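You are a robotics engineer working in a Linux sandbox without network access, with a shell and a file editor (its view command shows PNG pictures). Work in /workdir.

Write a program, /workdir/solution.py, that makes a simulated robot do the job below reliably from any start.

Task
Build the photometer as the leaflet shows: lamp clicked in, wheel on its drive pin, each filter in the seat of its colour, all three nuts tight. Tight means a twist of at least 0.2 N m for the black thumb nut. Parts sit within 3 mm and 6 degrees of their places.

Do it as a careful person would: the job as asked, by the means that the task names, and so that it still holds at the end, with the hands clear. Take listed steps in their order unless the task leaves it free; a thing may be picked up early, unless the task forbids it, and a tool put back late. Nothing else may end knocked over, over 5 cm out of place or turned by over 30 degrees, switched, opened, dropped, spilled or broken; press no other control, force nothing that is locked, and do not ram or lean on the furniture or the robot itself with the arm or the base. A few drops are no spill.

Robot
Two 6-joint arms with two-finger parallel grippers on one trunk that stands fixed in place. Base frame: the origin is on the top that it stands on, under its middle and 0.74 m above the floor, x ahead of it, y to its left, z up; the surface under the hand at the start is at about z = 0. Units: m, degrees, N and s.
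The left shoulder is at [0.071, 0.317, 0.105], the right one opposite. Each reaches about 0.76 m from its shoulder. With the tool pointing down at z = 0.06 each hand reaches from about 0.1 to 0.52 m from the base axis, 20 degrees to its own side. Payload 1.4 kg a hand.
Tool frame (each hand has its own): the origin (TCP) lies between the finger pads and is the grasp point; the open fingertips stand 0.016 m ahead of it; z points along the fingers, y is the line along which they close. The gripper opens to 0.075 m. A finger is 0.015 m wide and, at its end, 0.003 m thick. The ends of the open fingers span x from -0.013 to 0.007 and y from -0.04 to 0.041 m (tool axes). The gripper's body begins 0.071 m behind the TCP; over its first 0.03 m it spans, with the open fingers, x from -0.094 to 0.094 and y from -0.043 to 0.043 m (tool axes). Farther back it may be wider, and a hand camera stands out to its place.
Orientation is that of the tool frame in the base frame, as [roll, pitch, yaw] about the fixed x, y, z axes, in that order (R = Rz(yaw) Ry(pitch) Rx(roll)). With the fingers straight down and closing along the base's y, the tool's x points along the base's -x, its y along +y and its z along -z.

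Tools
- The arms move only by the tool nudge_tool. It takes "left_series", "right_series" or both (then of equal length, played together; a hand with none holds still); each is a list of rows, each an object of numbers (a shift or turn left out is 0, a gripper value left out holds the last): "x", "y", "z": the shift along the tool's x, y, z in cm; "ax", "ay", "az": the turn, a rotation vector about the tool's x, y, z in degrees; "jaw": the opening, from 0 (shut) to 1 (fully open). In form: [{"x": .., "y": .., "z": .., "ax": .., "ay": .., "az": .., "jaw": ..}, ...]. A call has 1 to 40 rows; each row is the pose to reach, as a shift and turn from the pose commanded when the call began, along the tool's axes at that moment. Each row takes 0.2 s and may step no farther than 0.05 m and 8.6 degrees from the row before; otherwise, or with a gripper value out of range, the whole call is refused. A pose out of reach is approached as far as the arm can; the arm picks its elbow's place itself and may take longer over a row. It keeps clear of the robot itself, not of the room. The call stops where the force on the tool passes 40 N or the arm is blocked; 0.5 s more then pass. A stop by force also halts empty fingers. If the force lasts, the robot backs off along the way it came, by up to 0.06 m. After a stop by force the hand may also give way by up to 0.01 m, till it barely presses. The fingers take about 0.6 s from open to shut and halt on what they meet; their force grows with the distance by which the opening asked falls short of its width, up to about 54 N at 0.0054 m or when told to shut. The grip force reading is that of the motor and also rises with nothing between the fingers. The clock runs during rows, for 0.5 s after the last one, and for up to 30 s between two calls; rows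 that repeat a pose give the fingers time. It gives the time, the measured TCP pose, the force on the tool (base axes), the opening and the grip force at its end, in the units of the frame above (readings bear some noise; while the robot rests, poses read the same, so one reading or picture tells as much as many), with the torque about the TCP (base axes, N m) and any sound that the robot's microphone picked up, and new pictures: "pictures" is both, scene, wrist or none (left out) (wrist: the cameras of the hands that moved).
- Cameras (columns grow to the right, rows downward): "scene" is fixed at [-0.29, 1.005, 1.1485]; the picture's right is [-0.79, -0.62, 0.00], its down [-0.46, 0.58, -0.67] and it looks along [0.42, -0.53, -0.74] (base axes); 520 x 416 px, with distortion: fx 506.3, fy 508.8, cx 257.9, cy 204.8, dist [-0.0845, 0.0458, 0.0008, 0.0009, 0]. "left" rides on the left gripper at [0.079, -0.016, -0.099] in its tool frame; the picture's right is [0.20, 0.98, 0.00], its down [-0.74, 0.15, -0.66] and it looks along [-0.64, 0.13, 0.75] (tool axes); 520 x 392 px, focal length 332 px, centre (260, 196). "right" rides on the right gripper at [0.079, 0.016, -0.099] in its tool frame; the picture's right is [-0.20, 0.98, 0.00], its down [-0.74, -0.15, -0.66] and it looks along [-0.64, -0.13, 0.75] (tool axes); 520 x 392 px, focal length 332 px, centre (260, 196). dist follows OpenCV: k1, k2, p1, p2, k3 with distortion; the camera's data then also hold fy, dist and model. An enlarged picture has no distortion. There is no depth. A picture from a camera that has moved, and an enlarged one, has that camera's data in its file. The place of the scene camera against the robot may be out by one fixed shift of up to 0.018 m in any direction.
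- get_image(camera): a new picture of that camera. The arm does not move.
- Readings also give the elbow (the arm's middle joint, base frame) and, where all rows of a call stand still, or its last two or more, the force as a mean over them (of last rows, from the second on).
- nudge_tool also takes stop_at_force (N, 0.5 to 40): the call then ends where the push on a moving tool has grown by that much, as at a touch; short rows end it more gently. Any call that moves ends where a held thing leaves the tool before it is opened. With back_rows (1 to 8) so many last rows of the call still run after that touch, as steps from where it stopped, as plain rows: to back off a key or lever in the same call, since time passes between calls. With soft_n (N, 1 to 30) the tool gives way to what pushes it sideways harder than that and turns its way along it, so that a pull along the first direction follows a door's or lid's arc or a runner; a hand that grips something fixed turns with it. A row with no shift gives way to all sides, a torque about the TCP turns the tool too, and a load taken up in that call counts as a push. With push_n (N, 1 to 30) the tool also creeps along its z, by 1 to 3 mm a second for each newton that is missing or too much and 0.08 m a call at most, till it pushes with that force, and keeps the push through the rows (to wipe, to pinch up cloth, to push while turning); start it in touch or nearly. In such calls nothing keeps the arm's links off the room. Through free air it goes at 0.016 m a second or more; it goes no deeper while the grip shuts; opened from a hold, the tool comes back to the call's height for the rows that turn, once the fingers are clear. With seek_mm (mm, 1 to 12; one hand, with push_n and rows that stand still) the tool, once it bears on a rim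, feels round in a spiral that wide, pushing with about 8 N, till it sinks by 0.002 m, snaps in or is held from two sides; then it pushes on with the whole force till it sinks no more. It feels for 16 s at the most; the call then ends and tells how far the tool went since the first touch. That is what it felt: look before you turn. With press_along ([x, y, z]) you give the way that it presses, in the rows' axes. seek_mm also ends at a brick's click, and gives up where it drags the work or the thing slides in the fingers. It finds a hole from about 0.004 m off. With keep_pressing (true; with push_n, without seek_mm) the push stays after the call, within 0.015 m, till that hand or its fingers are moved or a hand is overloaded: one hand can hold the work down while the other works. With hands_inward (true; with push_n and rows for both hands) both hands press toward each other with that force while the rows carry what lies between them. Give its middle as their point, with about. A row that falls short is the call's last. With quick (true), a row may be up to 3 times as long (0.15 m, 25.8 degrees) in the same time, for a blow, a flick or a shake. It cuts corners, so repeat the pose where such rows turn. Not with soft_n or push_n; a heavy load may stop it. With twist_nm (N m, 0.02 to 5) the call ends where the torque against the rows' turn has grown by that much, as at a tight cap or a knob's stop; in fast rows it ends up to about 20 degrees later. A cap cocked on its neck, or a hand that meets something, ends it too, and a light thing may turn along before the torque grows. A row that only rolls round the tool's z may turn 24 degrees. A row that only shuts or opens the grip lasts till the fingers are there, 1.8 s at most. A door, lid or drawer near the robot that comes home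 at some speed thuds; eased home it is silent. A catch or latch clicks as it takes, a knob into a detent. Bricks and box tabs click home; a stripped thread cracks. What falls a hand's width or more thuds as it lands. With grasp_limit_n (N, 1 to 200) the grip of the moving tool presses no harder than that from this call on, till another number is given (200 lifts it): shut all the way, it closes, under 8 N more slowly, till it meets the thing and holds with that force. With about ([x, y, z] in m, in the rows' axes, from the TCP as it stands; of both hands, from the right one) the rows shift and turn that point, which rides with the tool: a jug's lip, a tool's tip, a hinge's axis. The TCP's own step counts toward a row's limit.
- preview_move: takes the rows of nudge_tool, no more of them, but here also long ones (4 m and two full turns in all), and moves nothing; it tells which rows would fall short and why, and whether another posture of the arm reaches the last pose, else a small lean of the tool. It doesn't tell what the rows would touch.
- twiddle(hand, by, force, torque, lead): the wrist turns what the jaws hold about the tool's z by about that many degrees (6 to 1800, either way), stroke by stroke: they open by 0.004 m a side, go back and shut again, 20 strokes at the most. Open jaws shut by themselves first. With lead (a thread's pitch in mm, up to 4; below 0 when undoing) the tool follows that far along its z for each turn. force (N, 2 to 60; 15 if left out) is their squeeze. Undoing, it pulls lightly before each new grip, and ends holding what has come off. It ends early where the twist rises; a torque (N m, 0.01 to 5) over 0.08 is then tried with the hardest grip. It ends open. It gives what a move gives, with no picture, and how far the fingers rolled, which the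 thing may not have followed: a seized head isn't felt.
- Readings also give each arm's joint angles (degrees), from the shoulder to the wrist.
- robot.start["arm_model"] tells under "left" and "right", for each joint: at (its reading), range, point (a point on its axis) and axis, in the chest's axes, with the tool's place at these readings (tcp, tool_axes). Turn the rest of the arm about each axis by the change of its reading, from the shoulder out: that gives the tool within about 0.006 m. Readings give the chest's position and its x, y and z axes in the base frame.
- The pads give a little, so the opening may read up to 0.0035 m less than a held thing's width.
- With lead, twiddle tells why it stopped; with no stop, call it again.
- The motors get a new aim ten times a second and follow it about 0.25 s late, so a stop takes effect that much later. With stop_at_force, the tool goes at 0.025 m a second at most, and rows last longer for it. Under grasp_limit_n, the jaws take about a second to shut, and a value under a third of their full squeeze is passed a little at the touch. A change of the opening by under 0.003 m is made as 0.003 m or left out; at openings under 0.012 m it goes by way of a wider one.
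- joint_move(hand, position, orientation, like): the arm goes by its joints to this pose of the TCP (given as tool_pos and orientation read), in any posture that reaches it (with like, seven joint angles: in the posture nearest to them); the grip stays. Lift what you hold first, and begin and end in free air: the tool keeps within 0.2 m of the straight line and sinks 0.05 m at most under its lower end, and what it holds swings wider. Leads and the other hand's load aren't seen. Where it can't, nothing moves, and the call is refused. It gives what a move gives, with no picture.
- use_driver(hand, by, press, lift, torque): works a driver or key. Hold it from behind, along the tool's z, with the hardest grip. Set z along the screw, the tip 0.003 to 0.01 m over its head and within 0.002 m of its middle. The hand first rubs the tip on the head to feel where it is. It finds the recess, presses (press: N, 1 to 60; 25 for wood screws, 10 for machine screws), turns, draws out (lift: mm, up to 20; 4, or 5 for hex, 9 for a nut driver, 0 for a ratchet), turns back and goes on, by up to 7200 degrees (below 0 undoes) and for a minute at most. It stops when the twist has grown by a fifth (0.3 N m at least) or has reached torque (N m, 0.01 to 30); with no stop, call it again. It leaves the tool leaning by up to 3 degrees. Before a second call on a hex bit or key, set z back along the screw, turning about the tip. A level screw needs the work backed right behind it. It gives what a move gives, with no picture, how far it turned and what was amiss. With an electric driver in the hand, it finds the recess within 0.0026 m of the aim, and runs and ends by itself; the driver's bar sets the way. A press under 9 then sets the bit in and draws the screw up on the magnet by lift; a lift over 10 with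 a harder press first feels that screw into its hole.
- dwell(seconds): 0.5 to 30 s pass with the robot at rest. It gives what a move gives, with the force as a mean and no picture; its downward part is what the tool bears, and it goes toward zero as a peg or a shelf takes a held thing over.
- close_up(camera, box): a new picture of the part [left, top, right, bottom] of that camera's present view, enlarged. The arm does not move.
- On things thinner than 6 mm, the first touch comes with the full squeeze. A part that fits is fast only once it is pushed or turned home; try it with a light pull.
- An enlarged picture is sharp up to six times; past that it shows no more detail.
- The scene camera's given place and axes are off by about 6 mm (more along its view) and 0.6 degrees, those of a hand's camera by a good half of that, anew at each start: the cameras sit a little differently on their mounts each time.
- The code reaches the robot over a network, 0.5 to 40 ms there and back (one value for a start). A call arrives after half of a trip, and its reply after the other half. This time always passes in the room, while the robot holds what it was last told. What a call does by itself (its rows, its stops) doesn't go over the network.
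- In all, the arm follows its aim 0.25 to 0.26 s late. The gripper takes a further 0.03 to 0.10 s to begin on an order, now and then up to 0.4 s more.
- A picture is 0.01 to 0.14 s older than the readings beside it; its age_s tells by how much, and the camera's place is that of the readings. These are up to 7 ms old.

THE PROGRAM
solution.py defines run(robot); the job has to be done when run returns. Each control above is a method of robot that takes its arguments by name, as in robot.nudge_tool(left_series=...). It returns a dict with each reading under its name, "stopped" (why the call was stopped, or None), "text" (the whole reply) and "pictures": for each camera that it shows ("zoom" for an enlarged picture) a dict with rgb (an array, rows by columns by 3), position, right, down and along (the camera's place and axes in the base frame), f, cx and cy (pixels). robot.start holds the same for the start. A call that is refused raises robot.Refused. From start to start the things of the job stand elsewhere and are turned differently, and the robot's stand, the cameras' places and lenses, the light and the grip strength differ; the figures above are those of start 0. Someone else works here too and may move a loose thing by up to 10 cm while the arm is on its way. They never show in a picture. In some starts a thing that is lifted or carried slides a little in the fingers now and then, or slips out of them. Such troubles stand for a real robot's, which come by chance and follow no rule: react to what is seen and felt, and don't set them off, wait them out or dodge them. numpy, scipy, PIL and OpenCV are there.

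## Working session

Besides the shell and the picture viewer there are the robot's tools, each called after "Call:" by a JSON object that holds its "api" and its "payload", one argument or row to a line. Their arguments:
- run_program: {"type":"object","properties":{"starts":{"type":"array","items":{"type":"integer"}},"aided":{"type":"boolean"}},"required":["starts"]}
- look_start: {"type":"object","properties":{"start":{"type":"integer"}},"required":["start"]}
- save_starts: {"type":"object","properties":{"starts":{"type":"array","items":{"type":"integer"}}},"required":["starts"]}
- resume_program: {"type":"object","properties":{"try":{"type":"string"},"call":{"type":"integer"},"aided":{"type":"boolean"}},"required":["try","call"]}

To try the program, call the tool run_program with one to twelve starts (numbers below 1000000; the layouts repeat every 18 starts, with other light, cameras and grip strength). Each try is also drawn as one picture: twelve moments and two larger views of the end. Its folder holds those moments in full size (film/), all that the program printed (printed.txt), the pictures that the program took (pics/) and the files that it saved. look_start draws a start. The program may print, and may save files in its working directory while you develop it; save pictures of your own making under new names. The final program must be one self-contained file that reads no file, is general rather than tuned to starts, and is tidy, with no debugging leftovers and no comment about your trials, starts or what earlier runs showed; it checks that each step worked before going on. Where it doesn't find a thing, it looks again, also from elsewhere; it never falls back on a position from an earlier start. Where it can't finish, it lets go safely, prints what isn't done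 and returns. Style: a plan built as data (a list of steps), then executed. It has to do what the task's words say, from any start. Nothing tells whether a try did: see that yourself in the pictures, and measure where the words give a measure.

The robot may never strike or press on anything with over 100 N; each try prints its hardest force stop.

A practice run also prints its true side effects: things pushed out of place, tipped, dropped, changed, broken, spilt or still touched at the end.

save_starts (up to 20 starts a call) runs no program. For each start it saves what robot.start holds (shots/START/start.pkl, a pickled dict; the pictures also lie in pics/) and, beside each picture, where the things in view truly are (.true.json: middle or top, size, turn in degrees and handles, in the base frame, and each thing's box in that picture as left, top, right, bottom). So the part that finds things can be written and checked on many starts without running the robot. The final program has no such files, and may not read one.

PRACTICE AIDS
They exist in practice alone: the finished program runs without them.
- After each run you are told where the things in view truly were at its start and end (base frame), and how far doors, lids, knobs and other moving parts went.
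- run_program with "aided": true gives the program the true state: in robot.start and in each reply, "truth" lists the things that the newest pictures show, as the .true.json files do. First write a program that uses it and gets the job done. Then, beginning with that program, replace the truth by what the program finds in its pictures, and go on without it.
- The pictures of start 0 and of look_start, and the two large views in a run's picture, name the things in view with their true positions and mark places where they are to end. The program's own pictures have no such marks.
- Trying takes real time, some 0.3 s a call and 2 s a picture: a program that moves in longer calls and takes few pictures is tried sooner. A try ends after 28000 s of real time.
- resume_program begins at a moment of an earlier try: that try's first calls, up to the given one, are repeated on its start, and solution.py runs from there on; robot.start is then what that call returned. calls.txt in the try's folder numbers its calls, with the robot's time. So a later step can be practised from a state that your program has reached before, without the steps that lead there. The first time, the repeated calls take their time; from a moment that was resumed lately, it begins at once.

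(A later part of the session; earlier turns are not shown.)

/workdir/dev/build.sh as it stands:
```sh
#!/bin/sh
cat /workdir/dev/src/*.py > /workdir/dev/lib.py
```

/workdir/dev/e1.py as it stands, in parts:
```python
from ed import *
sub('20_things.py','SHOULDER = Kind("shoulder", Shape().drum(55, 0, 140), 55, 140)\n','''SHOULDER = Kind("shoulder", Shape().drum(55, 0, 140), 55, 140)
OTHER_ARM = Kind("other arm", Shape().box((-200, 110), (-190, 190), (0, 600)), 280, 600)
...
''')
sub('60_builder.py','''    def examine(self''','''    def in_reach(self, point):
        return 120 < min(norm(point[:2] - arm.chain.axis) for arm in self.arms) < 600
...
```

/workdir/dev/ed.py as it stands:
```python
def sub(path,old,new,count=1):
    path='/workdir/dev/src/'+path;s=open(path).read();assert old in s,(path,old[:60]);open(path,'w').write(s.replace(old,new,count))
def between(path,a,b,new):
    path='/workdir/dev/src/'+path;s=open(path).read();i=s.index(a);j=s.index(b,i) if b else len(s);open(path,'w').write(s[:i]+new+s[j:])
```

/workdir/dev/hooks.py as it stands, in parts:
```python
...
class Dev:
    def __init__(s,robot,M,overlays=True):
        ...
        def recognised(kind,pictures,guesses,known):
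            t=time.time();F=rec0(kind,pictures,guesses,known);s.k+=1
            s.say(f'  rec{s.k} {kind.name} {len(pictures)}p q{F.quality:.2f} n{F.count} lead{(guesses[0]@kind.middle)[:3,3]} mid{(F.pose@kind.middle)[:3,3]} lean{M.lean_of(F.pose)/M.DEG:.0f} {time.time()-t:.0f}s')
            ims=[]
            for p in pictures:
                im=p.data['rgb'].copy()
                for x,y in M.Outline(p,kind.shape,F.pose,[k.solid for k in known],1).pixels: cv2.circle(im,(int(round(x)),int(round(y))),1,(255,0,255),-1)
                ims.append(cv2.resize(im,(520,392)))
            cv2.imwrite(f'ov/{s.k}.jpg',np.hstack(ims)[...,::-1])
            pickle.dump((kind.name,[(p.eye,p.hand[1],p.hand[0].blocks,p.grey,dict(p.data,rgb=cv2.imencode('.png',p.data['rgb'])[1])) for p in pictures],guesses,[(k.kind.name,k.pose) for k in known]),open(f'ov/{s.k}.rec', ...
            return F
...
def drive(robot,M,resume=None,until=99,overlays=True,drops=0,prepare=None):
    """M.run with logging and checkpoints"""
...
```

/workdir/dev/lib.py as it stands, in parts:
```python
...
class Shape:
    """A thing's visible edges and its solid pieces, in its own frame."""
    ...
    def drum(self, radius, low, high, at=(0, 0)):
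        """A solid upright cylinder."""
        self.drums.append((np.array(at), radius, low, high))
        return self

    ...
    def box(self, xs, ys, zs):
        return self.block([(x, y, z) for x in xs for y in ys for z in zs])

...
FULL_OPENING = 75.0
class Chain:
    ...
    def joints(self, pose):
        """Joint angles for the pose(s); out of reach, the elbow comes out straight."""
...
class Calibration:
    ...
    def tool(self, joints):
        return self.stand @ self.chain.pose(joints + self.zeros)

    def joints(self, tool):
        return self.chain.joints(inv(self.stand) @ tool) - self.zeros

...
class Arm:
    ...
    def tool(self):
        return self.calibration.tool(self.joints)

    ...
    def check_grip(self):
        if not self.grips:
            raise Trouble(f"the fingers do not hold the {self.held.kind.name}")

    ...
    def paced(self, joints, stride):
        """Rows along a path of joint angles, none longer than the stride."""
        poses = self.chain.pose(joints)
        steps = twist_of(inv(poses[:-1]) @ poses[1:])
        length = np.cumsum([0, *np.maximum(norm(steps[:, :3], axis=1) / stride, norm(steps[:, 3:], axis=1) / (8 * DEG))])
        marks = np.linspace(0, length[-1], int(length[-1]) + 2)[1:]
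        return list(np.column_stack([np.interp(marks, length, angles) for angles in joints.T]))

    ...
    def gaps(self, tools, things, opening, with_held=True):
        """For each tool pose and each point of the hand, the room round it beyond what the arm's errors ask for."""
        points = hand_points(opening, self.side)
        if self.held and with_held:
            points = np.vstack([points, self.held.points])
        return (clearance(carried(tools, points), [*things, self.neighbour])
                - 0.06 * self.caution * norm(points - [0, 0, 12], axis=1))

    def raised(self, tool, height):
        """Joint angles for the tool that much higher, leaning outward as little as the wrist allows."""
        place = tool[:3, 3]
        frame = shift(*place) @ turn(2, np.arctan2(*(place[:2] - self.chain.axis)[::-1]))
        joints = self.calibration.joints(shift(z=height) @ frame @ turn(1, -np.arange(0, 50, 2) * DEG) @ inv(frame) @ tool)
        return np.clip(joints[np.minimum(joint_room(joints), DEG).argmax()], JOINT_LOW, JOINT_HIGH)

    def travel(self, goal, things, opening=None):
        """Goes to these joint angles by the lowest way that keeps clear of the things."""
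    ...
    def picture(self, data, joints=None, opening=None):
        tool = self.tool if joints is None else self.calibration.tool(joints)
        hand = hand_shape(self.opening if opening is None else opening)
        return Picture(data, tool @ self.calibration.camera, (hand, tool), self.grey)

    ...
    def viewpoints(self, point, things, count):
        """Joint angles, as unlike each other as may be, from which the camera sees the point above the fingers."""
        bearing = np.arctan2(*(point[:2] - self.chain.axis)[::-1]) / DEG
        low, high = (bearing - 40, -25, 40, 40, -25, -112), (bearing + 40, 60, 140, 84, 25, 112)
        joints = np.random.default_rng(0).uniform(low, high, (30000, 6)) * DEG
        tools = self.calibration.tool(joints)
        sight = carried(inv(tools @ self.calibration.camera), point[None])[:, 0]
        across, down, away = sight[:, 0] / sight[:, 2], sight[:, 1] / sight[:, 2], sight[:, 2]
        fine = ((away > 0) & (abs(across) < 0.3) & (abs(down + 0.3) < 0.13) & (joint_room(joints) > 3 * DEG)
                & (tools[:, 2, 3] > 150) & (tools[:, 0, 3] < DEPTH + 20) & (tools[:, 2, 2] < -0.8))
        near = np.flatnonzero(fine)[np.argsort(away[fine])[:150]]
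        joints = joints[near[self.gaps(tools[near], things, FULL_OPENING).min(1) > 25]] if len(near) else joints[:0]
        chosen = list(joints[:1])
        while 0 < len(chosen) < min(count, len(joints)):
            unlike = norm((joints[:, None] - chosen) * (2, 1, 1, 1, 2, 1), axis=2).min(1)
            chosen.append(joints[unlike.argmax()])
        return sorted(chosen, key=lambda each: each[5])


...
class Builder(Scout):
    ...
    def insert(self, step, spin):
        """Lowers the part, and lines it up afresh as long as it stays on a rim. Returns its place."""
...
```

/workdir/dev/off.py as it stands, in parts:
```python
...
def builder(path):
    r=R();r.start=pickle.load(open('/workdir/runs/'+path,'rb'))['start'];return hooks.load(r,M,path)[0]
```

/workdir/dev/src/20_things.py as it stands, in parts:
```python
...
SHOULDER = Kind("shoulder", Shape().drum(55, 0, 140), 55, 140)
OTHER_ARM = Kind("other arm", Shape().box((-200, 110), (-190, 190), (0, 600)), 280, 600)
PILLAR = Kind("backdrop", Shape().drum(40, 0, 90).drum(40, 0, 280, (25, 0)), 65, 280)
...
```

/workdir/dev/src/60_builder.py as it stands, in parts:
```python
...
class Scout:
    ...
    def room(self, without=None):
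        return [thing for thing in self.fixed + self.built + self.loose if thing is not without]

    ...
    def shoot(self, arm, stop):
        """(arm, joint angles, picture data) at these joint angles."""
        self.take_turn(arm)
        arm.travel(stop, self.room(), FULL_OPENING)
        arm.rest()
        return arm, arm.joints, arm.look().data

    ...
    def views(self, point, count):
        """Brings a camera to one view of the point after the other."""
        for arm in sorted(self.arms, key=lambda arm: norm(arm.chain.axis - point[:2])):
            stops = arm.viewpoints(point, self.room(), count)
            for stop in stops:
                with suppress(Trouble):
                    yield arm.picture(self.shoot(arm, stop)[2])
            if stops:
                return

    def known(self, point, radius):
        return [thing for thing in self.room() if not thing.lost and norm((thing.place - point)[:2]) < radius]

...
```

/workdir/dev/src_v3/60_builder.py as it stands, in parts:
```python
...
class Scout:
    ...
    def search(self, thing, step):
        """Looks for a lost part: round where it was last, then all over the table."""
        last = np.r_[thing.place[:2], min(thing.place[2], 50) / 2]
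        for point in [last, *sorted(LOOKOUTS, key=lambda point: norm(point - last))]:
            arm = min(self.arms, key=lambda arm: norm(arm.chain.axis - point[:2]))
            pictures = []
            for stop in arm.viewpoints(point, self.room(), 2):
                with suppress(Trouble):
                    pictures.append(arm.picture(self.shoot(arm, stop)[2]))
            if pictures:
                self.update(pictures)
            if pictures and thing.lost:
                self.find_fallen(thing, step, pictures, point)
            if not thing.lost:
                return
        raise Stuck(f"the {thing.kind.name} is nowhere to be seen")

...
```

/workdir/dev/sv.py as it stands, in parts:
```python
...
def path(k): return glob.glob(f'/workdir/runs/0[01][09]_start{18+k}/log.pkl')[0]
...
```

```bash
cd /workdir/dev; (python t18.py 0 1 2 3 4 5 6 7 8 > a.txt 2>&1 &  python t18.py 9 10 11 12 13 14 15 16 17 > b.txt 2>&1; wait); cat a.txt b.txt
```

```text
 0 wall26:575 lam:l-0z49 dif:l-0z48 whe:l5z61 thu:l-0z55 red:l-0z41 ora:l10z35 yel:l-0z25 gre:l-5z31 tea:l5z33 blu:l5z45 pur:l5z38 whi:l-0z46 spa:l15z26 spa:l20z37 bri:r35z50 thu:l5z34 thu:l10z26 via:l30z25 hoo:l15z25 45s
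 1 wall35:560 lam:r-5z49 dif:r-10z44 whe:l15z70 thu:r-0z52 red:r10z80 ora:r15!!no way is clear yel:l-10z25 gre:l10z69 tea:l10z33 blu:l-5z32 pur:l10z53 whi:l15z77 spa:r15z41 spa:r10z36 bri:r10z77 thu:r10z25 thu:r5z25 via:r10z26 hoo:l35z72 59s
 2 wall27:545 lam:l-5z49 dif:r-10z44 whe:l5z56 thu:l20z53 red:l5z79 ora:l-0z29 yel:l-0z25 gre:l-5z43 tea:l5z36 blu:l-0z33 pur:l5z32 whi:l10z73 spa:r25z46 spa:r15z34 bri:r-10z26 thu:r20z26 thu:r10z25 via:r20z90 hoo:l20z25 46s
 3 wall21:560 lam:l-5z40 dif:l-15z49 whe:l5z65 thu:l-5z90 red:l-0z58 ora:l10z35 yel:l-0z26 gre:l-5z38 tea:l5z33 blu:l5z50 pur:l5z40 whi:l-0z54 spa:l-5z107L26 spa:r30!!no way is clear bri:l30z25 thu:r-0@300,-40:l10z33 thu:r-0@300,-100:l-0z25 via:l40z25 hoo:l25z25 88s
 4 wall22:580 lam:r-5z45 dif:r-10z46 whe:l10z58 thu:r10z47 red:l10z79 ora:l-0z36 yel:l-5z25 gre:l-10z49 tea:l5z33 blu:l-5z33 pur:l5z51 whi:l10z68 spa:r-15z25 spa:r10z34 bri:r20z68 thu:r15z25 thu:r5z26 via:r15z44 hoo:l25z25 42s
 5 wall37:570 lam:r-5z48 dif:r-5z34 whe:r20z101 thu:r-0z32 red:l20z75 ora:l20z55 yel:l-10z25 gre:l-10z75 tea:l-5z36 blu:l-5z28 pur:l10z30 whi:l15z51 spa:r15z36 spa:r10z29 bri:r10z60 thu:r10z25 thu:r5z25 via:r15z25 hoo:l35z25 57s
 6 wall32:505 lam:l-5z49 dif:l-5z37 whe:l5z68 thu:l-5z64 red:l-0z64 ora:l10z35 yel:l-5z25 gre:l-5z30 tea:l-5z25 blu:l5z30 pur:l5z29 whi:l-0z60 spa:l10z25 spa:l15z25 bri:l20z114 thu:l-0z93L14 thu:r-0@360,-100:l15z25 via:l10z53 hoo:l15z41 112s
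 7 wall33:520 lam:r-10z45 dif:r-10z47 whe:l5z50 thu:r10z49 red:l5z79 ora:l-0z36 yel:l-5z25 gre:l-10z38 tea:l5z32 blu:l-5z55 pur:l-5z44 whi:l-0z66 spa:r15z26 spa:r10z44 bri:r15z104 thu:r10z30 thu:r5z31 via:r15z89 hoo:l20z25 49s
 8 wall26:535 lam:r-5z49 dif:r-5z49 whe:r5z88 thu:r-5z55 red:r-0z66 ora:r10z36 yel:r-5z62 gre:r-5z36 tea:r-10z36 blu:r5z44 pur:r5z38 whi:r-0z46 spa:r10z42 spa:r10z33 bri:r-0z53 thu:r5z31 thu:r5z29 via:r-30z25 hoo:r20z28 36s
 9 wall23:545 lam:r-5z48 dif:r-5z45 whe:l-10z39L6 thu:r5z46 red:r-0!!no way is clear ora:r20!!no way is clear yel:l-15z25 gre:l-10z53 tea:l10z35 blu:l-5z30 pur:l-5z47 whi:l15z70 spa:r15z25 spa:r10z32 bri:r10z53 thu:r10z25 thu:r5z26 via:r-10z25 hoo:l35z25 44s
10 wall27:565 lam:r-5z48 dif:r-5z49 whe:r-10z70 thu:r-0z58 red:r-0z64 ora:r10z53 yel:r-0z36 gre:r-0z48 tea:r-5z36 blu:r5z49 pur:r5z34 whi:r10z63 spa:r10z26 spa:r10z42 bri:r-10z52 thu:r5z25 thu:r5z42 via:r10z25 hoo:r40z25 48s
11 wall25:565 lam:l-0z49 dif:l-10z44 whe:l5z59 thu:l10z46 red:l-0z49 ora:l10z36 yel:l-0z25 gre:l-5z36 tea:l5z29 blu:l5z44 pur:l5z35 whi:l-0z67 spa:l10z67 spa:r30!!no way is clear bri:l10z92 thu:l-5z98L6 thu:r-0@270,-40:l5z41 via:r40z25 hoo:l20z25 74s
12 wall31:525 lam:r-5z49 dif:r-5z49 whe:l15z52 thu:r-0z49 red:r-0z88 ora:r20z38 yel:l-10z25 gre:l-10z46 tea:l10z34 blu:l-5z59 pur:l-5!!no way is clear whi:l15z66 spa:r15z25 spa:r10z45 bri:r20z25 thu:r10z25 thu:r5z36 via:r10z25 hoo:l35z25 49s
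13 wall18:555 lam:l-0z44 dif:l-10z48 whe:l35@420,-40:l-5z74 thu:l5z38 red:l-0z78 ora:l10z36 yel:l-0z27 gre:l-5z44 tea:l-5z36 blu:l5z59 pur:l5z47 whi:l10z58 spa:l10z25 spa:l10z31 bri:l20z118 thu:l10z25 thu:l-0z53 via:r-5@390,-100:l20z25 hoo:l15z74 61s
14 wall29:545 lam:r-5z48 dif:r-5z47 whe:l15z101 thu:r-0z38 red:r-5z93L6 ora:r15z51 yel:l-15z25 gre:l-5z45 tea:l10z36 blu:l-5z35 pur:l-5!!no way is clear whi:l15z72 spa:r15z25 spa:r10z34 bri:r-5z74 thu:r10z25 thu:r5z26 via:r15z25 hoo:l35z25 48s
15 wall26:570 lam:r-5z42 dif:r-10z43 whe:l10z39 thu:r10z42 red:l10z70 ora:l10z33 yel:l-5z26 gre:l-10z35 tea:l5z32 blu:l-5z32 pur:l5z47 whi:l10z62 spa:r-20z25L8 spa:r10z25 bri:r15z26 thu:r15z25 thu:r5z27 via:r15z36 hoo:l25z107 43s
16 wall23:565 lam:l-5z49 dif:l-5z49 whe:l5z97 thu:l15z49 red:l-0z48 ora:l10z36 yel:l-0z25 gre:l-5z36 tea:l5z29 blu:l5z51 pur:l5z38 whi:l-0z60 spa:l15z26 spa:l10z39 bri:l-0z96 thu:l10z26 thu:l10z62 via:l10z45 hoo:l20z103 47s
17 wall25:530 lam:l-5z49 dif:l-5z47 whe:l5z76 thu:l-5z49 red:l-0z53 ora:l10z34 yel:l-0z25 gre:l-5z36 tea:l5z34 blu:l5z52 pur:l5z41 whi:l-0z64 spa:l15z26 spa:l20z25 bri:l-15z52 thu:l10z25 thu:l15z25 via:l-10z123L14 hoo:l15z25 43s
```

```bash
cd /workdir/dev; python - <<'EOF'
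from ed import *
sub('20_things.py','Shape().box((-200, 110), (-190, 190), (0, 600)), 280, 600)','Shape().drum(70, 0, 420), 70, 420)')
between('60_builder.py','        for arm in sorted(self.arms, key=lambda arm: norm(arm.chain.axis - point[:2])):','    def known','''        arm = min(self.arms, key=lambda arm: norm(arm.chain.axis - point[:2]))
        for stop in arm.viewpoints(point, self.room(), count):
            with suppress(Trouble):
                yield arm.picture(self.shoot(arm, stop)[2])

''')
EOF
sh build.sh; (python t18.py 1 3 9 > a.txt 2>&1 &  python t18.py 11 12 14 > b.txt 2>&1; wait); cat a.txt b.txt
```

```text
 1 wall35:560 lam:r-5z49 dif:r-10z44 whe:l15z70 thu:r-0z52 red:r-0z88 ora:r15z51 yel:l-10z25 gre:l10z69 tea:l10z33 blu:l-5z32 pur:l-5z58 whi:l15z77 spa:r15z41 spa:r10z36 bri:r10z77 thu:r10z25 thu:r5z25 via:r10z26 hoo:r20z78 51s
 3 wall21:560 lam:l-5z40 dif:l-5z49 whe:l5z65 thu:l5z43 red:l-0z58 ora:l10z35 yel:l-0z26 gre:l-5z38 tea:l5z33 blu:l5z50 pur:l5z40 whi:l-0z54 spa:l10z25 spa:l10z31 bri:l30z25 thu:l10z25 thu:l5z25 via:l40z25 hoo:l25z25 39s
 9 wall23:545 lam:r-5z48 dif:r-5z45 whe:l-10z39L6 thu:r5z46 red:r-5z86L6 ora:r20z46 yel:l-15z25 gre:l-10z53 tea:l10z35 blu:l-5z30 pur:l-5z47 whi:l15z68 spa:r15z25 spa:r10z32 bri:r10z53 thu:r10z25 thu:r5z26 via:r-10z25 hoo:l35z25 39s
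11 wall25:565 lam:l-0z49 dif:l-10z44 whe:l5z59 thu:l-0z47 red:l-0z49 ora:l10z36 yel:l-0z25 gre:l-5z36 tea:l5z29 blu:l5z44 pur:l5z35 whi:l-0z67 spa:l10z25 spa:l10z49 bri:l10z92 thu:l5z25 thu:l-0z34 via:r40z25 hoo:l20z25 43s
12 wall31:525 lam:r-5z49 dif:r-5z49 whe:l15z52 thu:r-0z49 red:r-5z86L6 ora:r20z37 yel:l-10z25 gre:l-10z46 tea:l10z34 blu:l-5z59 pur:l-5z43 whi:l15z67 spa:r15z25 spa:r10z45 bri:r20z25 thu:r10z25 thu:r5z36 via:r10z25 hoo:l35z25 45s
14 wall29:545 lam:r-5z48 dif:r-5z47 whe:l15z101 thu:r-0z38 red:r-5z93L6 ora:r15z51 yel:l-15z25 gre:l-5z45 tea:l10z36 blu:l-5z35 pur:l-5z58 whi:l15z73 spa:r15z25 spa:r10z34 bri:r-5z74 thu:r10z25 thu:r5z26 via:r15z25 hoo:l-35z44 44s
```

```bash
cd /workdir/dev; python - <<'EOF'
from ed import *
between('45_moves.py','        if lacking.max() > 5 or gaps.min()','        self.check_grip()\n\n    def picture','''        blocked = lacking.max() > 5 or gaps.min() < min(0, gaps[0], gaps[-1]) - 3
        rise, descent = (np.array([self.raised(pose @ grip, z) for z in np.linspace(0, 30 if blocked else lift, 12)])
                         for pose, lift in ((start, lifts[0]), (goal, lifts[-1])))
        rows = [*self.paced(rise, 8), rise[-1]]
        if blocked:
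            self.run(rows)
            self.travel(descent[-1], things)
        self.run(([] if blocked else [*rows, *self.paced(joints, 22), joints[-1]]) + self.paced(descent[::-1], 8))
''')
EOF
sh build.sh
cat > ../solution.py <<'EOF'
import sys; sys.path.insert(0,'/workdir/dev')
import lib as M,hooks
def run(robot): hooks.drive(robot,M,resume='030_start60/ck/18_1.pkl')
EOF
```

```text
(no output)
```

Call:
{"api": "resume_program", "payload": {
  "try": "030_start60",
  "call": 812
}}

```text
start 60: the program ran to its end; ended at 1581 s after 174 calls; force stops 0; side effects: none; picture: runs/034_start60/film.png
truly, at the start (base frame, m): white lamp diffuser middle [0.281, -0.053, 0.011], turned -118.0 degrees; filter wheel middle [0.449, 0.474, 0.01], turned -5.0 degrees; red colour filter middle [0.15, 0.489, 0.012], turned -117.0 degrees; orange colour filter middle [0.127, 0.558, 0.012], turned -117.0 degrees; yellow colour filter middle [0.196, 0.578, 0.012], turned -117.0 degrees; green colour filter middle [0.081, 0.469, 0.012], turned -117.0 degrees; teal colour filter middle [0.15, 0.602, 0.012], turned -117.0 degrees; blue colour filter middle [0.128, 0.445, 0.012], turned -117.0 degrees; purple colour filter middle [0.104, 0.513, 0.012], turned -117.0 degrees; white colour filter middle [0.173, 0.534, 0.012], turned -117.0 degrees; spacer tube middle [0.257, -0.097, 0.028], turned -118.0 degrees; spacer tube middle [0.233, -0.141, 0.028], turned -118.0 degrees; blue vial bridge middle [0.441, 0.105, 0.012], turned -176.0 degrees; brown standard vial middle [0.082, 0.147, 0.027], turned 159.0 degrees; black sensor hood middle [0.364, 0.6, 0.031], turned -105.0 degrees; black thumb nut middle [0.235, -0.028, 0.012], turned -118.0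 degrees
truly, at the end (base frame, m): filter wheel middle [0.285, 0.28, 0.066], turned -92.0 degrees; orange colour filter middle [0.318, 0.246, 0.068], turned 160.0 degrees; yellow colour filter middle [0.333, 0.279, 0.068], turned -98.0 degrees; green colour filter middle [0.319, 0.313, 0.068], turned 130.0 degrees; teal colour filter middle [0.286, 0.328, 0.068], turned -168.0 degrees; blue colour filter middle [0.252, 0.315, 0.068], turned 170.0 degrees; purple colour filter middle [0.236, 0.282, 0.068], turned -128.0 degrees; white colour filter middle [0.25, 0.248, 0.068], turned -147.0 degrees; spacer tube middle [0.351, 0.232, 0.056], turned -35.0 degrees; spacer tube middle [0.218, 0.232, 0.056], turned -29.0 degrees; blue vial bridge middle [0.286, 0.232, 0.092], turned 89.0 degrees; black sensor hood middle [0.285, 0.233, 0.119], turned -124.0 degrees; black thumb nut middle [0.285, 0.28, 0.084], turned -148.0 degrees; black thumb nut middle [0.219, 0.232, 0.096], turned -89.0 degrees; black thumb nut middle [0.351, 0.232, 0.096], turned -36.0 degrees; steel parts tray middle [0.139, 0.523, 0.006], turned -117.0 degrees
The photometer is built.
t=1581 wall=428 calls=986
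```

```bash
cd /workdir/runs/034_start60; grep -v "travel\|^#.*rest" log.txt | cut -c1-170 | head -90
```

```text
== checkpoint 18_0 call 812 t=0 wall=0
STEP 18 0 hood
#813 1254s l let_go<attempt 1 p[287.9 227.1 214.8] F[-1.   0.1  0.2] T[0.0, -0.02, -0.01] o0.0 
#814 1255s l set_fingers<let_go 1 p[287.9 227.2 214.8] F[-0.2  0.4 -0.1] T[-0.01, 0.01, -0.01] o53.6 
#815 1257s l run<move 7 p[289.7 226.3 242.7] F[-3.3  0.8 -4.9] T[-0.04, -0.06, 0.02] o53.6 
  rec1 hood 1p q0.26 n97.03590451132703 lead[277.5 234.5 184.4] mid[564.9 197.1  26.1] lean54 1s
  rec2 hood 1p q0.51 n55.85435535496804 lead[179.5 199.8 111. ] mid[242.2  40.7  29.6] lean56 1s
  rec3 hood 2p q0.38 n123.93774480782056 lead[179.5 199.8 111. ] mid[240.9  43.7  33.4] lean58 3s
  rec4 hood 1p q0.33 n39.877545512581186 lead[291.5 353.5  85. ] mid[293.4 306.5  75.7] lean73 1s
  rec5 hood 1p q0.43 n50.330322756539346 lead[153.6 170.8  25. ] mid[180.6 174.9  52.7] lean87 1s
  rec6 hood 2p q0.39 n123.68307829097887 lead[153.6 170.8  25. ] mid[197.9 167.2  52. ] lean70 4s
  rec7 hood 3p q0.29 n178.65248796844577 lead[153.6 170.8  25. ] mid[198.1 167.   52.1] lean70 6s
  rec8 hood 1p q0.25 n78.77162273606089 lead[208.2 172.3  55. ] mid[220.3 163.5  43.6] lean96 1s
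  rec9 hood 1p q0.32 n99.78714282210031 lead[125.2 426.8  25. ] mid[122.3 434.1  29.4] lean79 1s
  rec10 hood 1p q0.44 n65.69686684643393 lead[242.5 356.2  85. ] mid[125.3 432.   26.6] lean70 1s
  rec11 hood 2p q0.42 n126.7819236353539 lead[242.5 356.2  85. ] mid[125.6 432.4  29.5] lean75 3s
  rec12 hood 3p q0.42 n126.7819236353539 lead[242.5 356.2  85. ] mid[125.6 432.4  29.5] lean75 5s
  rec13 hood 1p q0.13 n61.7876950740878 lead[338.2 370.2  55. ] mid[341.9 342.2  55. ] lean84 1s
  rec14 hood 1p q0.34 n64.37902867256258 lead[496.3  66.6  25. ] mid[454.2  28.3  26.3] lean60 1s
  rec15 hood 1p q0.18 n56.6883427719251 lead[366.1 212.5 111. ] mid[372.4 190.8 116.7] lean112 1s
  rec16 hood 1p q0.81 n64.20071591876828 lead[292.3 -37.6  25. ] mid[292.7 -63.6  33.4] lean104 1s
  rec17 hood 2p q0.80 n185.91284951962734 lead[292.3 -37.6  25. ] mid[293.1 -63.4  33.9] lean104 3s
  rec18 hood 3p q0.76 n273.47122807377184 lead[292.3 -37.6  25. ] mid[293.6 -63.5  34.3] lean104 7s
  fit19 measure hood q0.94 n171 at[322.3 -76.1  42. ] d[ 0.6 -1.7  0.   0.3  0.2  0. ]
  fit20 measure hood q0.95 n174 at[322.  -76.   42.1] d[-0.2  0.1  0.1 -0.  -0.  -0. ]
#920 1463s r run<move 3 p[276.1 -55.1  84.5] F[-0.1  1.7  1.5] T[0.0, 0.11, -0.02] o61.9 
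#921 1464s r run<move 2 p[277.6 -53.9  81.6] F[-1.  -3.8 -1.2] T[0.01, 0.08, 0.07] o61.9 
  fit21 measure hood q0.94 n232 at[323.  -77.   42.3] d[ 1.  -1.   0.2  0.1 -0.2  0. ]
#923 1466s r run<move 8 p[277.  -54.2  43.5] F[ 0.5 -1.3  2.7] T[-0.07, 0.08, 0.05] o61.9 
#924 1467s r run<move 2 p[277.4 -54.9  40. ] F[ 0.  -0.8  2.3] T[-0.11, 0.1, 0.0] o61.9 
#925 1468s r run<move 2 p[278.2 -54.2  38.6] F[-1.8 -3.4  0.1] T[-0.01, -0.02, 0.01] o61.9 
#926 1469s r run<move 2 p[277.7 -53.9  39. ] F[ 1.4  3.1 -0.7] T[0.0, 0.0, -0.01] o61.9 
#927 1470s r set_fingers<take 1 p[277.9 -55.   39. ] F[ 0.2  5.5 -0.3] T[-0.07, -0.04, -0.04] o44.6 {'grasp_limit_n': 40}
== checkpoint 18_1 call 927 t=1470 wall=257
STEP 18 1 hood
#928 1488s r run<convey 22 p[397.5 -45.1  66.3] F[-0.5  0.8  2.7] T[-0.08, 0.02, -0.03] o44.6 
#929 1489s r run<move 2 p[397.  -44.   60.9] F[-1.1  0.3  1.1] T[-0.1, 0.04, 0.0] o44.6 
#930 1490s r lower<set_down 4 p[397.1 -41.6  55.1] F[ 1.5 -0.3  3.2] T[-0.04, 0.06, 0.01] o44.6 {'stop_at_force': 16}
#931 1492s r lower<set_down 3 p[397.5 -42.9  55. ] F[2.9 0.9 2. ] T[0.11, 0.05, -0.01] o44.6 {'stop_at_force': 16}
#932 1493s r lower<set_down 3 p[397. -43.  55.] F[5.5 0.9 0.8] T[0.1, 0.04, -0.02] o44.6 {'stop_at_force': 16}
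#933 1494s r let_go<set_down 1 p[396.5 -42.4  55.2] F[5.1 0.2 2.4] T[0.04, 0.06, 0.03] o44.6 
#934 1494s r set_fingers<let_go 1 p[396.9 -44.2  51.4] F[ 3.5  0.7 -0.3] T[0.08, 0.04, 0.01] o53.6 
#935 1496s r run<move 7 p[397.7 -43.7  77.2] F[ 0.5 -0.8 -1.6] T[0.05, -0.04, -0.02] o53.6 
  rec22 hood 1p q0.87 n118.03419046616446 lead[388.6 -35.7  33.9] mid[390.5 -34.9  32.6] lean0 1s
  rec23 hood 2p q0.87 n237.9182297406612 lead[388.6 -35.7  33.9] mid[391.1 -35.9  32.9] lean0 4s
  rec24 hood 3p q0.88 n358.5818029602608 lead[388.6 -35.7  33.9] mid[391.3 -36.7  32.6] lean0 7s
  fit25 measure hood q0.96 n235 at[391.4 -37.5   1.5] d[-0.1 -0.7 -0.1  0.3  0.4 -0. ]
  fit26 measure hood q0.96 n234 at[391.1 -37.2   2. ] d[-0.2  0.3  0.5  0.4  0.4 -0. ]
#954 1540s l run<move 2 p[395.4 -45.5  93.5] F[ 8.1 -5.8  2.6] T[0.02, 0.0, 0.07] o61.9 
#955 1541s l run<move 2 p[394.8 -46.6  89.3] F[ 7.4 -5.8  0.7] T[0.06, -0.02, 0.03] o61.9 
  fit27 measure hood q0.95 n237 at[389.8 -38.7   2.5] d[-1.4 -1.5  0.4  0.4  0.4 -0. ]
#957 1543s l run<move 5 p[393.3 -49.3  68.7] F[ 6.  -6.   0.8] T[0.07, 0.02, 0.04] o61.9 
#958 1544s l run<move 2 p[394.  -49.5  67. ] F[ 3.1 -2.7  0.5] T[0.01, 0.02, 0.0] o61.9 
#959 1545s l run<move 2 p[395.6 -50.   67.6] F[-3.2  2.9  1.3] T[0.03, -0.02, -0.01] o61.9 
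#960 1546s l run<move 2 p[393.  -48.8  64.6] F[-3.3  3.3 -1.7] T[0.01, -0.03, -0.01] o61.9 
#961 1547s l set_fingers<take 1 p[393.7 -49.5  65.7] F[-2.2  2.3  0.7] T[-0.02, 0.01, -0.08] o44.6 {'grasp_limit_n': 40}
#962 1552s l run<convey 24 p[282.7 226.1 215.6] F[ 2.8 -0.8  2.7] T[0.0, 0.07, -0.08] o44.6 
#963 1553s l run<move 2 p[284.8 227.4 216.1] F[-1.  -0.4 -0.9] T[-0.04, 0.06, -0.03] o44.6 
  fit28 line_up hood q0.92 n214 at[274.3 234.7 153.7] d[-0.6  0.1 -1.2  0.4  0.4  0. ]
  fit29 see_guide guide q0.80 n1329 at[276.  236.4  80.3] d[ 0.5  2.   0.3  0.2 -0.1 -0.2]
  fit30 see_guide bridge q0.72 n134 at[275.8 236.5  81.1] d[-0.2  0.2  0.8  0.   0.1 -0.5]
#966 1555s l run<move 2 p[286.1 228.1 216. ] F[ 1.9 -1.2  2.8] T[-0.08, 0.05, 0.02] o44.6 
  fit31 line_up hood q0.91 n214 at[275.9 235.5 153.6] d[-0. -0. -0. -0. -0.  0.]
  fit32 see_guide guide q0.80 n1310 at[276.  236.6  80.2] d[ 0.5  2.3  0.2  0.2 -0.1 -0.2]
  fit33 see_guide bridge q0.70 n122 at[276.  236.8  80.7] d[ 0.   0.2  0.5  0.   0.1 -0.6]
#969 1557s l run<move 3 p[286.1 231.3 210.3] F[ 2.5 -0.8  2.9] T[0.0, 0.0, 0.05] o44.6 
#970 1558s l run<move 2 p[286.6 230.1 207.6] F[ 2.4 -0.2  2.4] T[0.0, 0.04, 0.05] o44.6 
#971 1560s l lower<insert 10 p[286.2 229.3 174.1] F[ 3.  -1.   2.6] T[0.0, 0.08, 0.05] o44.6 {'stop_at_force': 16}
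#972 1561s l lower<insert 3 p[286.7 229.6 171.1] F[ 1.2 -0.2  0.6] T[0.01, 0.01, 0.0] o44.6 {'stop_at_force': 16}
#973 1563s l lower<insert 7 p[285.4 229.4 166.7] F[-3.1  1.5  1.3] T[-0.04, 0.0, -0.03] o44.6 {'stop_at_force': 16} stopped in row 5 (left hand): the force on the tool ch
  fit34 line_up hood q0.88 n214 at[275.8 237.1 104.5] d[-0.2 -0.1  0.1  0.1 -0.2  0. ]
  fit35 see_guide guide q0.82 n1380 at[276.4 234.2  81. ] d[ 0.9 -0.2  1.  -0.8 -0.  -0. ]
  fit36 see_guide bridge q0.00 n0 at[276.4 234.2  81. ] d[ 0.  0.  0. -0.  0. -0.]
#976 1569s l wiggle<insert 24 p[286.6 227.4 157.6] F[-3.3  1.1 -3.2] T[-0.04, 0.01, 0.04] o44.6 
#977 1570s l lower<insert 4 p[285.7 228.6 151. ] F[ 1.9 -2.5  5.8] T[0.07, 0.04, -0.02] o44.6 {'stop_at_force': 16}
  fit37 line_up hood q0.88 n214 at[275.7 236.5  88.9] d[-0.   0.   0.1  0.   0.  -0. ]
  fit38 see_guide guide q0.84 n1523 at[276.6 235.5  81.1] d[ 1.1  1.1  1.1 -0.6  0.1  0.3]
  fit39 see_guide bridge q0.00 n0 at[276.6 236.1  80.9] d[-0.   0.6 -0.2  0.  -0.  -1. ]
#980 1572s l let_go<attempt 1 p[285.7 228.4 151.2] F[ 1.1 -1.  -0.4] T[0.03, 0.0, -0.04] o44.6 
#981 1572s l set_fingers<let_go 1 p[286.9 228.  152. ] F[-3.3  1.4 -2.9] T[0.02, 0.0, -0.02] o54.7 
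#982 1574s l run<move 7 p[288.1 228.5 180.9] F[-2.3  0.1 -3.4] T[-0.02, -0.06, 0.02] o54.7 
#983 1575s l set_fingers<check 1 p[288.  228.3 180.8] F[-3.4  1.  -2.8] T[0.0, -0.04, -0.02] o54.7 
  fit40 see_guide guide q0.83 n1242 at[276.4 235.4  81.2] d[ 0.9  1.1  1.2 -0.6  0.1 -0. ]
  fit41 see_guide bridge q0.00 n0 at[276.4 235.4  81.2] d[ 0.  0.  0. -0. -0.  0.]
  fit42 check hood q0.91 n235 at[275.6 236.5  88.6] d[-0.9  1.1 -0.6  0.1  0.6  0. ]
```

```bash
cd /workdir/dev; python - <<'EOF'
from ed import *
sub('45_moves.py','''        near = np.flatnonzero(fine)[np.argsort(away[fine])[:150]]
        joints = joints[near[self.gaps(tools[near], things, FULL_OPENING).min(1) > 25]] if len(near) else joints[:0]
''','''        near = np.flatnonzero(fine)[np.argsort(away[fine])[:300]]
        joints = joints[near[self.gaps(tools[near], things, FULL_OPENING).min(1) > 25][:150]] if len(near) else joints[:0]
''')
s=open('hooks.py').read()
s=s.replace("q{F.quality:.2f} n{F.count} lead","q{F.quality:.2f} n{F.count:.0f} lead")
open('hooks.py','w').write(s)
EOF
sh build.sh; python - <<'EOF'
from off import *
b=builder('030_start60/ck/18_1.pkl');a=b.arms[0]
for p in [(276,235,127),(276,235,60),(150,170,25),(60,500,10),(510,700,10),(510,100,10),(210,100,10),(60,100,10),(60,700,10),(200,300,10),(360,300,10)]:
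    p=np.array(p,float);t=time.time();V=a.viewpoints(p,b.room(),3);E=[(a.calibration.tool(v)@a.calibration.camera)[:3,3] for v in V]
    print(p,len(V),[np.round(e-p).astype(int).tolist() for e in E],round(time.time()-t,2))
EOF
cat > ../solution.py <<'EOF'
import sys; sys.path.insert(0,'/workdir/dev')
import lib as M,hooks
def run(robot): hooks.drive(robot,M,drops=lambda i:.25 if 4<=i<=11 else .7)
EOF
```

```text
[276. 235. 127.] 3 [[-48, -55, 202], [-157, -56, 161], [-27, 180, 121]] 0.1
[276. 235.  60.] 3 [[-56, -160, 199], [-116, 117, 210], [-27, 180, 188]] 0.11
[150. 170.  25.] 3 [[23, -99, 238], [-89, 19, 217], [89, 42, 241]] 0.04
[ 60. 500.  10.] 3 [[96, 72, 310], [-2, -93, 243], [-30, 78, 264]] 0.07
[510. 700.  10.] 3 [[-76, -299, 266], [-254, -297, 179], [-221, 2, 231]] 0.36
[510. 100.  10.] 3 [[-364, -80, 199], [-161, -5, 373], [-172, 132, 202]] 0.4
[210. 100.  10.] 3 [[31, -23, 279], [-32, 104, 222], [98, 176, 280]] 0.14
[ 60. 100.  10.] 3 [[-57, 60, 255], [-50, 159, 236], [138, 4, 288]] 0.08
[ 60. 700.  10.] 3 [[99, -122, 303], [146, -237, 215], [-72, -15, 244]] 0.38
[200. 300.  10.] 1 [[-95, 98, 241]] 0.04
[360. 300.  10.] 3 [[-46, -53, 353], [-39, 20, 257], [-24, 257, 225]] 0.22
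```

Call:
{"api": "run_program", "payload": {
  "starts": [81,83,84]
}}

```text
start 81: the program ran to its end; ended at 2373 s after 1397 calls; force stops 0; side effects: none; picture: runs/035_start81/film.png
truly, at the start (base frame, m): white lamp diffuser middle [0.302, -0.354, 0.011], turned -89.0 degrees; filter wheel middle [0.447, 0.248, 0.01], turned 90.0 degrees; red colour filter middle [0.273, 0.134, 0.012], turned -92.0 degrees; orange colour filter middle [0.223, 0.185, 0.012], turned -92.0 degrees; green colour filter middle [0.22, 0.085, 0.012], turned -92.0 degrees; blue colour filter middle [0.272, 0.084, 0.012], turned -92.0 degrees; purple colour filter middle [0.221, 0.135, 0.012], turned -92.0 degrees; white colour filter middle [0.275, 0.184, 0.012], turned -92.0 degrees; spacer tube middle [0.303, -0.404, 0.028], turned -89.0 degrees; spacer tube middle [0.304, -0.454, 0.028], turned -89.0 degrees; blue vial bridge middle [0.494, -0.376, 0.012], turned 125.0 degrees; black sensor hood middle [0.278, 0.366, 0.031], turned -164.0 degrees; brass lamp plug middle [0.249, -0.305, 0.012], turned -89.0 degrees; black thumb nut middle [0.25, -0.355, 0.012], turned -89.0 degrees; black thumb nut middle [0.251, -0.405, 0.012], turned -89.0 degrees; black thumb nut middle [0.252, -0.455, 0.012], turned -89.0 degrees
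truly, at the end (base frame, m): filter wheel middle [0.335, -0.071, 0.066], turned -93.0 degrees; orange colour filter middle [0.367, -0.106, 0.068], turned 80.0 degrees; yellow colour filter middle [0.383, -0.073, 0.068], turned -70.0 degrees; green colour filter middle [0.372, -0.039, 0.068], turned 107.0 degrees; teal colour filter middle [0.339, -0.023, 0.068], turned -122.0 degrees; blue colour filter middle [0.304, -0.035, 0.068], turned 57.0 degrees; purple colour filter middle [0.287, -0.068, 0.068], turned -113.0 degrees; white colour filter middle [0.3, -0.102, 0.068], turned -177.0 degrees; spacer tube middle [0.402, -0.117, 0.056], turned -47.0 degrees; spacer tube middle [0.27, -0.117, 0.056], turned -59.0 degrees; blue vial bridge middle [0.335, -0.118, 0.092], turned -91.0 degrees; black sensor hood middle [0.336, -0.118, 0.119], turned 69.0 degrees; black thumb nut middle [0.335, -0.07, 0.084], turned -137.0 degrees; black thumb nut middle [0.269, -0.118, 0.096], turned 122.0 degrees; black thumb nut middle [0.401, -0.118, 0.096], turned -6.0 degrees; steel parts tray middle [0.276, -0.379, 0.006], turned -89.0 degrees
[0.0 call 111 run<convey<attempt] Trying again: dropped on purpose.
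[0.1 call 159 check<attempt] Trying again: the lamp plug is not in its place.
[1.0 call 204 run<convey<attempt] Trying again: dropped on purpose.
[5.0 call 408 run<convey<attempt] Trying again: dropped on purpose.
[11.0 call 669 run<convey<attempt] Trying again: dropped on purpose.
[12.0 call 807 run<convey<attempt] Trying again: dropped on purpose.
[13.0 call 867 run<convey<attempt] Trying again: dropped on purpose.
[15.0 call 969 run<convey<attempt] Trying again: dropped on purpose.
[16.0 call 1073 run<convey<attempt] Trying again: dropped on purpose.
[17.0 call 1195 run<convey<attempt] Trying again: dropped on purpose.
The photometer is built.
t=2373 wall=3702 calls=1397

start 83: the program ran to its end; ended at 2829 s after 1859 calls; force stops 0; side effects: none; picture: runs/035_start83/film.png
truly, at the start (base frame, m): white lamp diffuser middle [0.162, 0.004, 0.011], turned -84.0 degrees; filter wheel middle [0.477, 0.452, 0.01], turned -175.0 degrees; red colour filter middle [0.247, 0.458, 0.012], turned -105.0 degrees; orange colour filter middle [0.21, 0.52, 0.012], turned -105.0 degrees; yellow colour filter middle [0.273, 0.555, 0.012], turned -105.0 degrees; green colour filter middle [0.184, 0.423, 0.012], turned -105.0 degrees; teal colour filter middle [0.222, 0.568, 0.012], turned -105.0 degrees; blue colour filter middle [0.235, 0.41, 0.012], turned -105.0 degrees; purple colour filter middle [0.197, 0.471, 0.012], turned -105.0 degrees; white colour filter middle [0.26, 0.507, 0.012], turned -105.0 degrees; spacer tube middle [0.167, -0.046, 0.028], turned -84.0 degrees; spacer tube middle [0.172, -0.095, 0.028], turned -84.0 degrees; blue vial bridge middle [0.433, -0.006, 0.012], turned 180.0 degrees; brown standard vial middle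 [0.545, -0.11, 0.027], turned 32.0 degrees; black sensor hood middle [0.478, 0.606, 0.031], turned -129.0 degrees; brass lamp plug middle [0.105, 0.049, 0.012], turned -84.0 degrees
truly, at the end (base frame, m): filter wheel middle [0.335, 0.23, 0.066], turned -91.0 degrees; orange colour filter middle [0.369, 0.195, 0.068], turned 157.0 degrees; yellow colour filter middle [0.383, 0.229, 0.068], turned -95.0 degrees; green colour filter middle [0.37, 0.263, 0.068], turned -175.0 degrees; teal colour filter middle [0.336, 0.278, 0.068], turned -175.0 degrees; blue colour filter middle [0.302, 0.264, 0.068], turned 169.0 degrees; purple colour filter middle [0.288, 0.231, 0.068], turned -76.0 degrees; spacer tube middle [0.4, 0.182, 0.056], turned -33.0 degrees; spacer tube middle [0.27, 0.183, 0.056], turned 13.0 degrees; blue vial bridge middle [0.334, 0.182, 0.092], turned 89.0 degrees; black sensor hood middle [0.336, 0.182, 0.119], turned 167.0 degrees; black thumb nut middle [0.269, 0.182, 0.096], turned 25.0 degrees; black thumb nut middle [0.335, 0.23, 0.084], turned -54.0 degrees; black thumb nut middle [0.401, 0.182, 0.096], turned -41.0 degrees; steel parts tray middle [0.228, 0.489, 0.006], turned -105.0 degrees; photometer base middle [0.335, 0.2, 0.05], turned -90.0 degrees
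[1.0 call 146 run<convey<attempt] Trying again: dropped on purpose.
[3.0 call 246 run<convey<attempt] Trying again: dropped on purpose.
[9.0 call 515 run<convey<attempt] Trying again: dropped on purpose.
[12.0 call 629 run<convey<attempt] Trying again: dropped on purpose.
[13.1 call 722 run<convey<attempt] Trying again: dropped on purpose.
[13.3 call 785 lose<look_round<take<attempt] Trying again: the spacer is not where it was.
[13.4 call 804 lose<look_closely<take<attempt] Trying again: the spacer is not where it was.
[14.0 call 946 insert<attempt] Trying again: the bridge does not go in.
[16.0 call 1101 run<convey<attempt] Trying again: dropped on purpose.
[16.1 call 1182 insert<attempt] Trying again: the thumb nut does not go in.
[16.2 call 1271 insert<attempt] Trying again: the thumb nut does not go in.
[16.3 call 1357 insert<attempt] Trying again: the thumb nut does not go in.
[16.4 call 1443 insert<attempt] Trying again: the thumb nut does not go in.
[16.5 call 1529 insert<attempt] Trying again: the thumb nut does not go in.
[16.6 call 1613 insert<attempt] Trying again: the thumb nut does not go in.
[16.7 call 1704 check<attempt] Trying again: the thumb nut is not in its place.
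[17.0 call 1749 lose<look_round<take<attempt] Trying again: the vial is not where it was.
[17.1 call 1770 run<convey<attempt] Trying again: dropped on purpose.
The photometer is built.
t=2829 wall=4784 calls=1859

start 84: the program ran to its end; ended at 2413 s after 1425 calls; force stops 0; side effects: none; picture: runs/035_start84/film.png
truly, at the start (base frame, m): white lamp diffuser middle [0.342, -0.323, 0.011], turned -76.0 degrees; filter wheel middle [0.468, 0.182, 0.01], turned 1.0 degrees; red colour filter middle [0.29, 0.142, 0.012], turned -100.0 degrees; yellow colour filter middle [0.308, 0.241, 0.012], turned -100.0 degrees; green colour filter middle [0.23, 0.103, 0.012], turned -100.0 degrees; blue colour filter middle [0.281, 0.093, 0.012], turned -100.0 degrees; purple colour filter middle [0.239, 0.152, 0.012], turned -100.0 degrees; spacer tube middle [0.354, -0.372, 0.028], turned -76.0 degrees; spacer tube middle [0.366, -0.42, 0.028], turned -76.0 degrees; blue vial bridge middle [0.513, -0.539, 0.012], turned -73.0 degrees; brown standard vial middle [0.098, -0.466, 0.027], turned -100.0 degrees; black sensor hood middle [0.224, 0.375, 0.031], turned 160.0 degrees; brass lamp plug middle [0.28, -0.287, 0.012], turned -76.0 degrees; black thumb nut middle [0.291, -0.336, 0.012], turned -76.0 degrees; black thumb nut middle [0.303, -0.384, 0.012], turned -76.0 degrees; black thumb nut middle [0.315, -0.433, 0.012], turned -76.0 degrees
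truly, at the end (base frame, m): filter wheel middle [0.335, -0.07, 0.066], turned -90.0 degrees; yellow colour filter middle [0.382, -0.07, 0.068], turned -74.0 degrees; green colour filter middle [0.368, -0.036, 0.068], turned 101.0 degrees; teal colour filter middle [0.334, -0.022, 0.068], turned -109.0 degrees; blue colour filter middle [0.3, -0.036, 0.068], turned -131.0 degrees; purple colour filter middle [0.287, -0.07, 0.068], turned -130.0 degrees; white colour filter middle [0.3, -0.104, 0.068], turned -149.0 degrees; spacer tube middle [0.269, -0.117, 0.056], turned -32.0 degrees; blue vial bridge middle [0.334, -0.118, 0.092], turned 89.0 degrees; black sensor hood middle [0.334, -0.118, 0.119], turned 102.0 degrees; black thumb nut middle [0.335, -0.07, 0.084], turned -137.0 degrees; black thumb nut middle [0.269, -0.118, 0.096], turned 14.0 degrees; black thumb nut middle [0.401, -0.118, 0.096], turned -6.0 degrees; steel parts tray middle [0.322, -0.364, 0.006], turned -28.0 degrees
[3.0 call 221 run<convey<attempt] Trying again: dropped on purpose.
[4.0 call 327 run<convey<attempt] Trying again: dropped on purpose.
[6.0 call 424 run<convey<attempt] Trying again: dropped on purpose.
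[13.0 call 659 run<convey<attempt] Trying again: dropped on purpose.
[14.0 call 839 run<convey<attempt] Trying again: dropped on purpose.
[15.0 call 892 lose<look_round<take<attempt] Trying again: the thumb nut is not where it was.
[17.0 call 1070 run<convey<attempt] Trying again: dropped on purpose.
[18.0 call 1126 run<convey<attempt] Trying again: dropped on purpose.
The photometer is built.
t=2413 wall=3706 calls=1425
```

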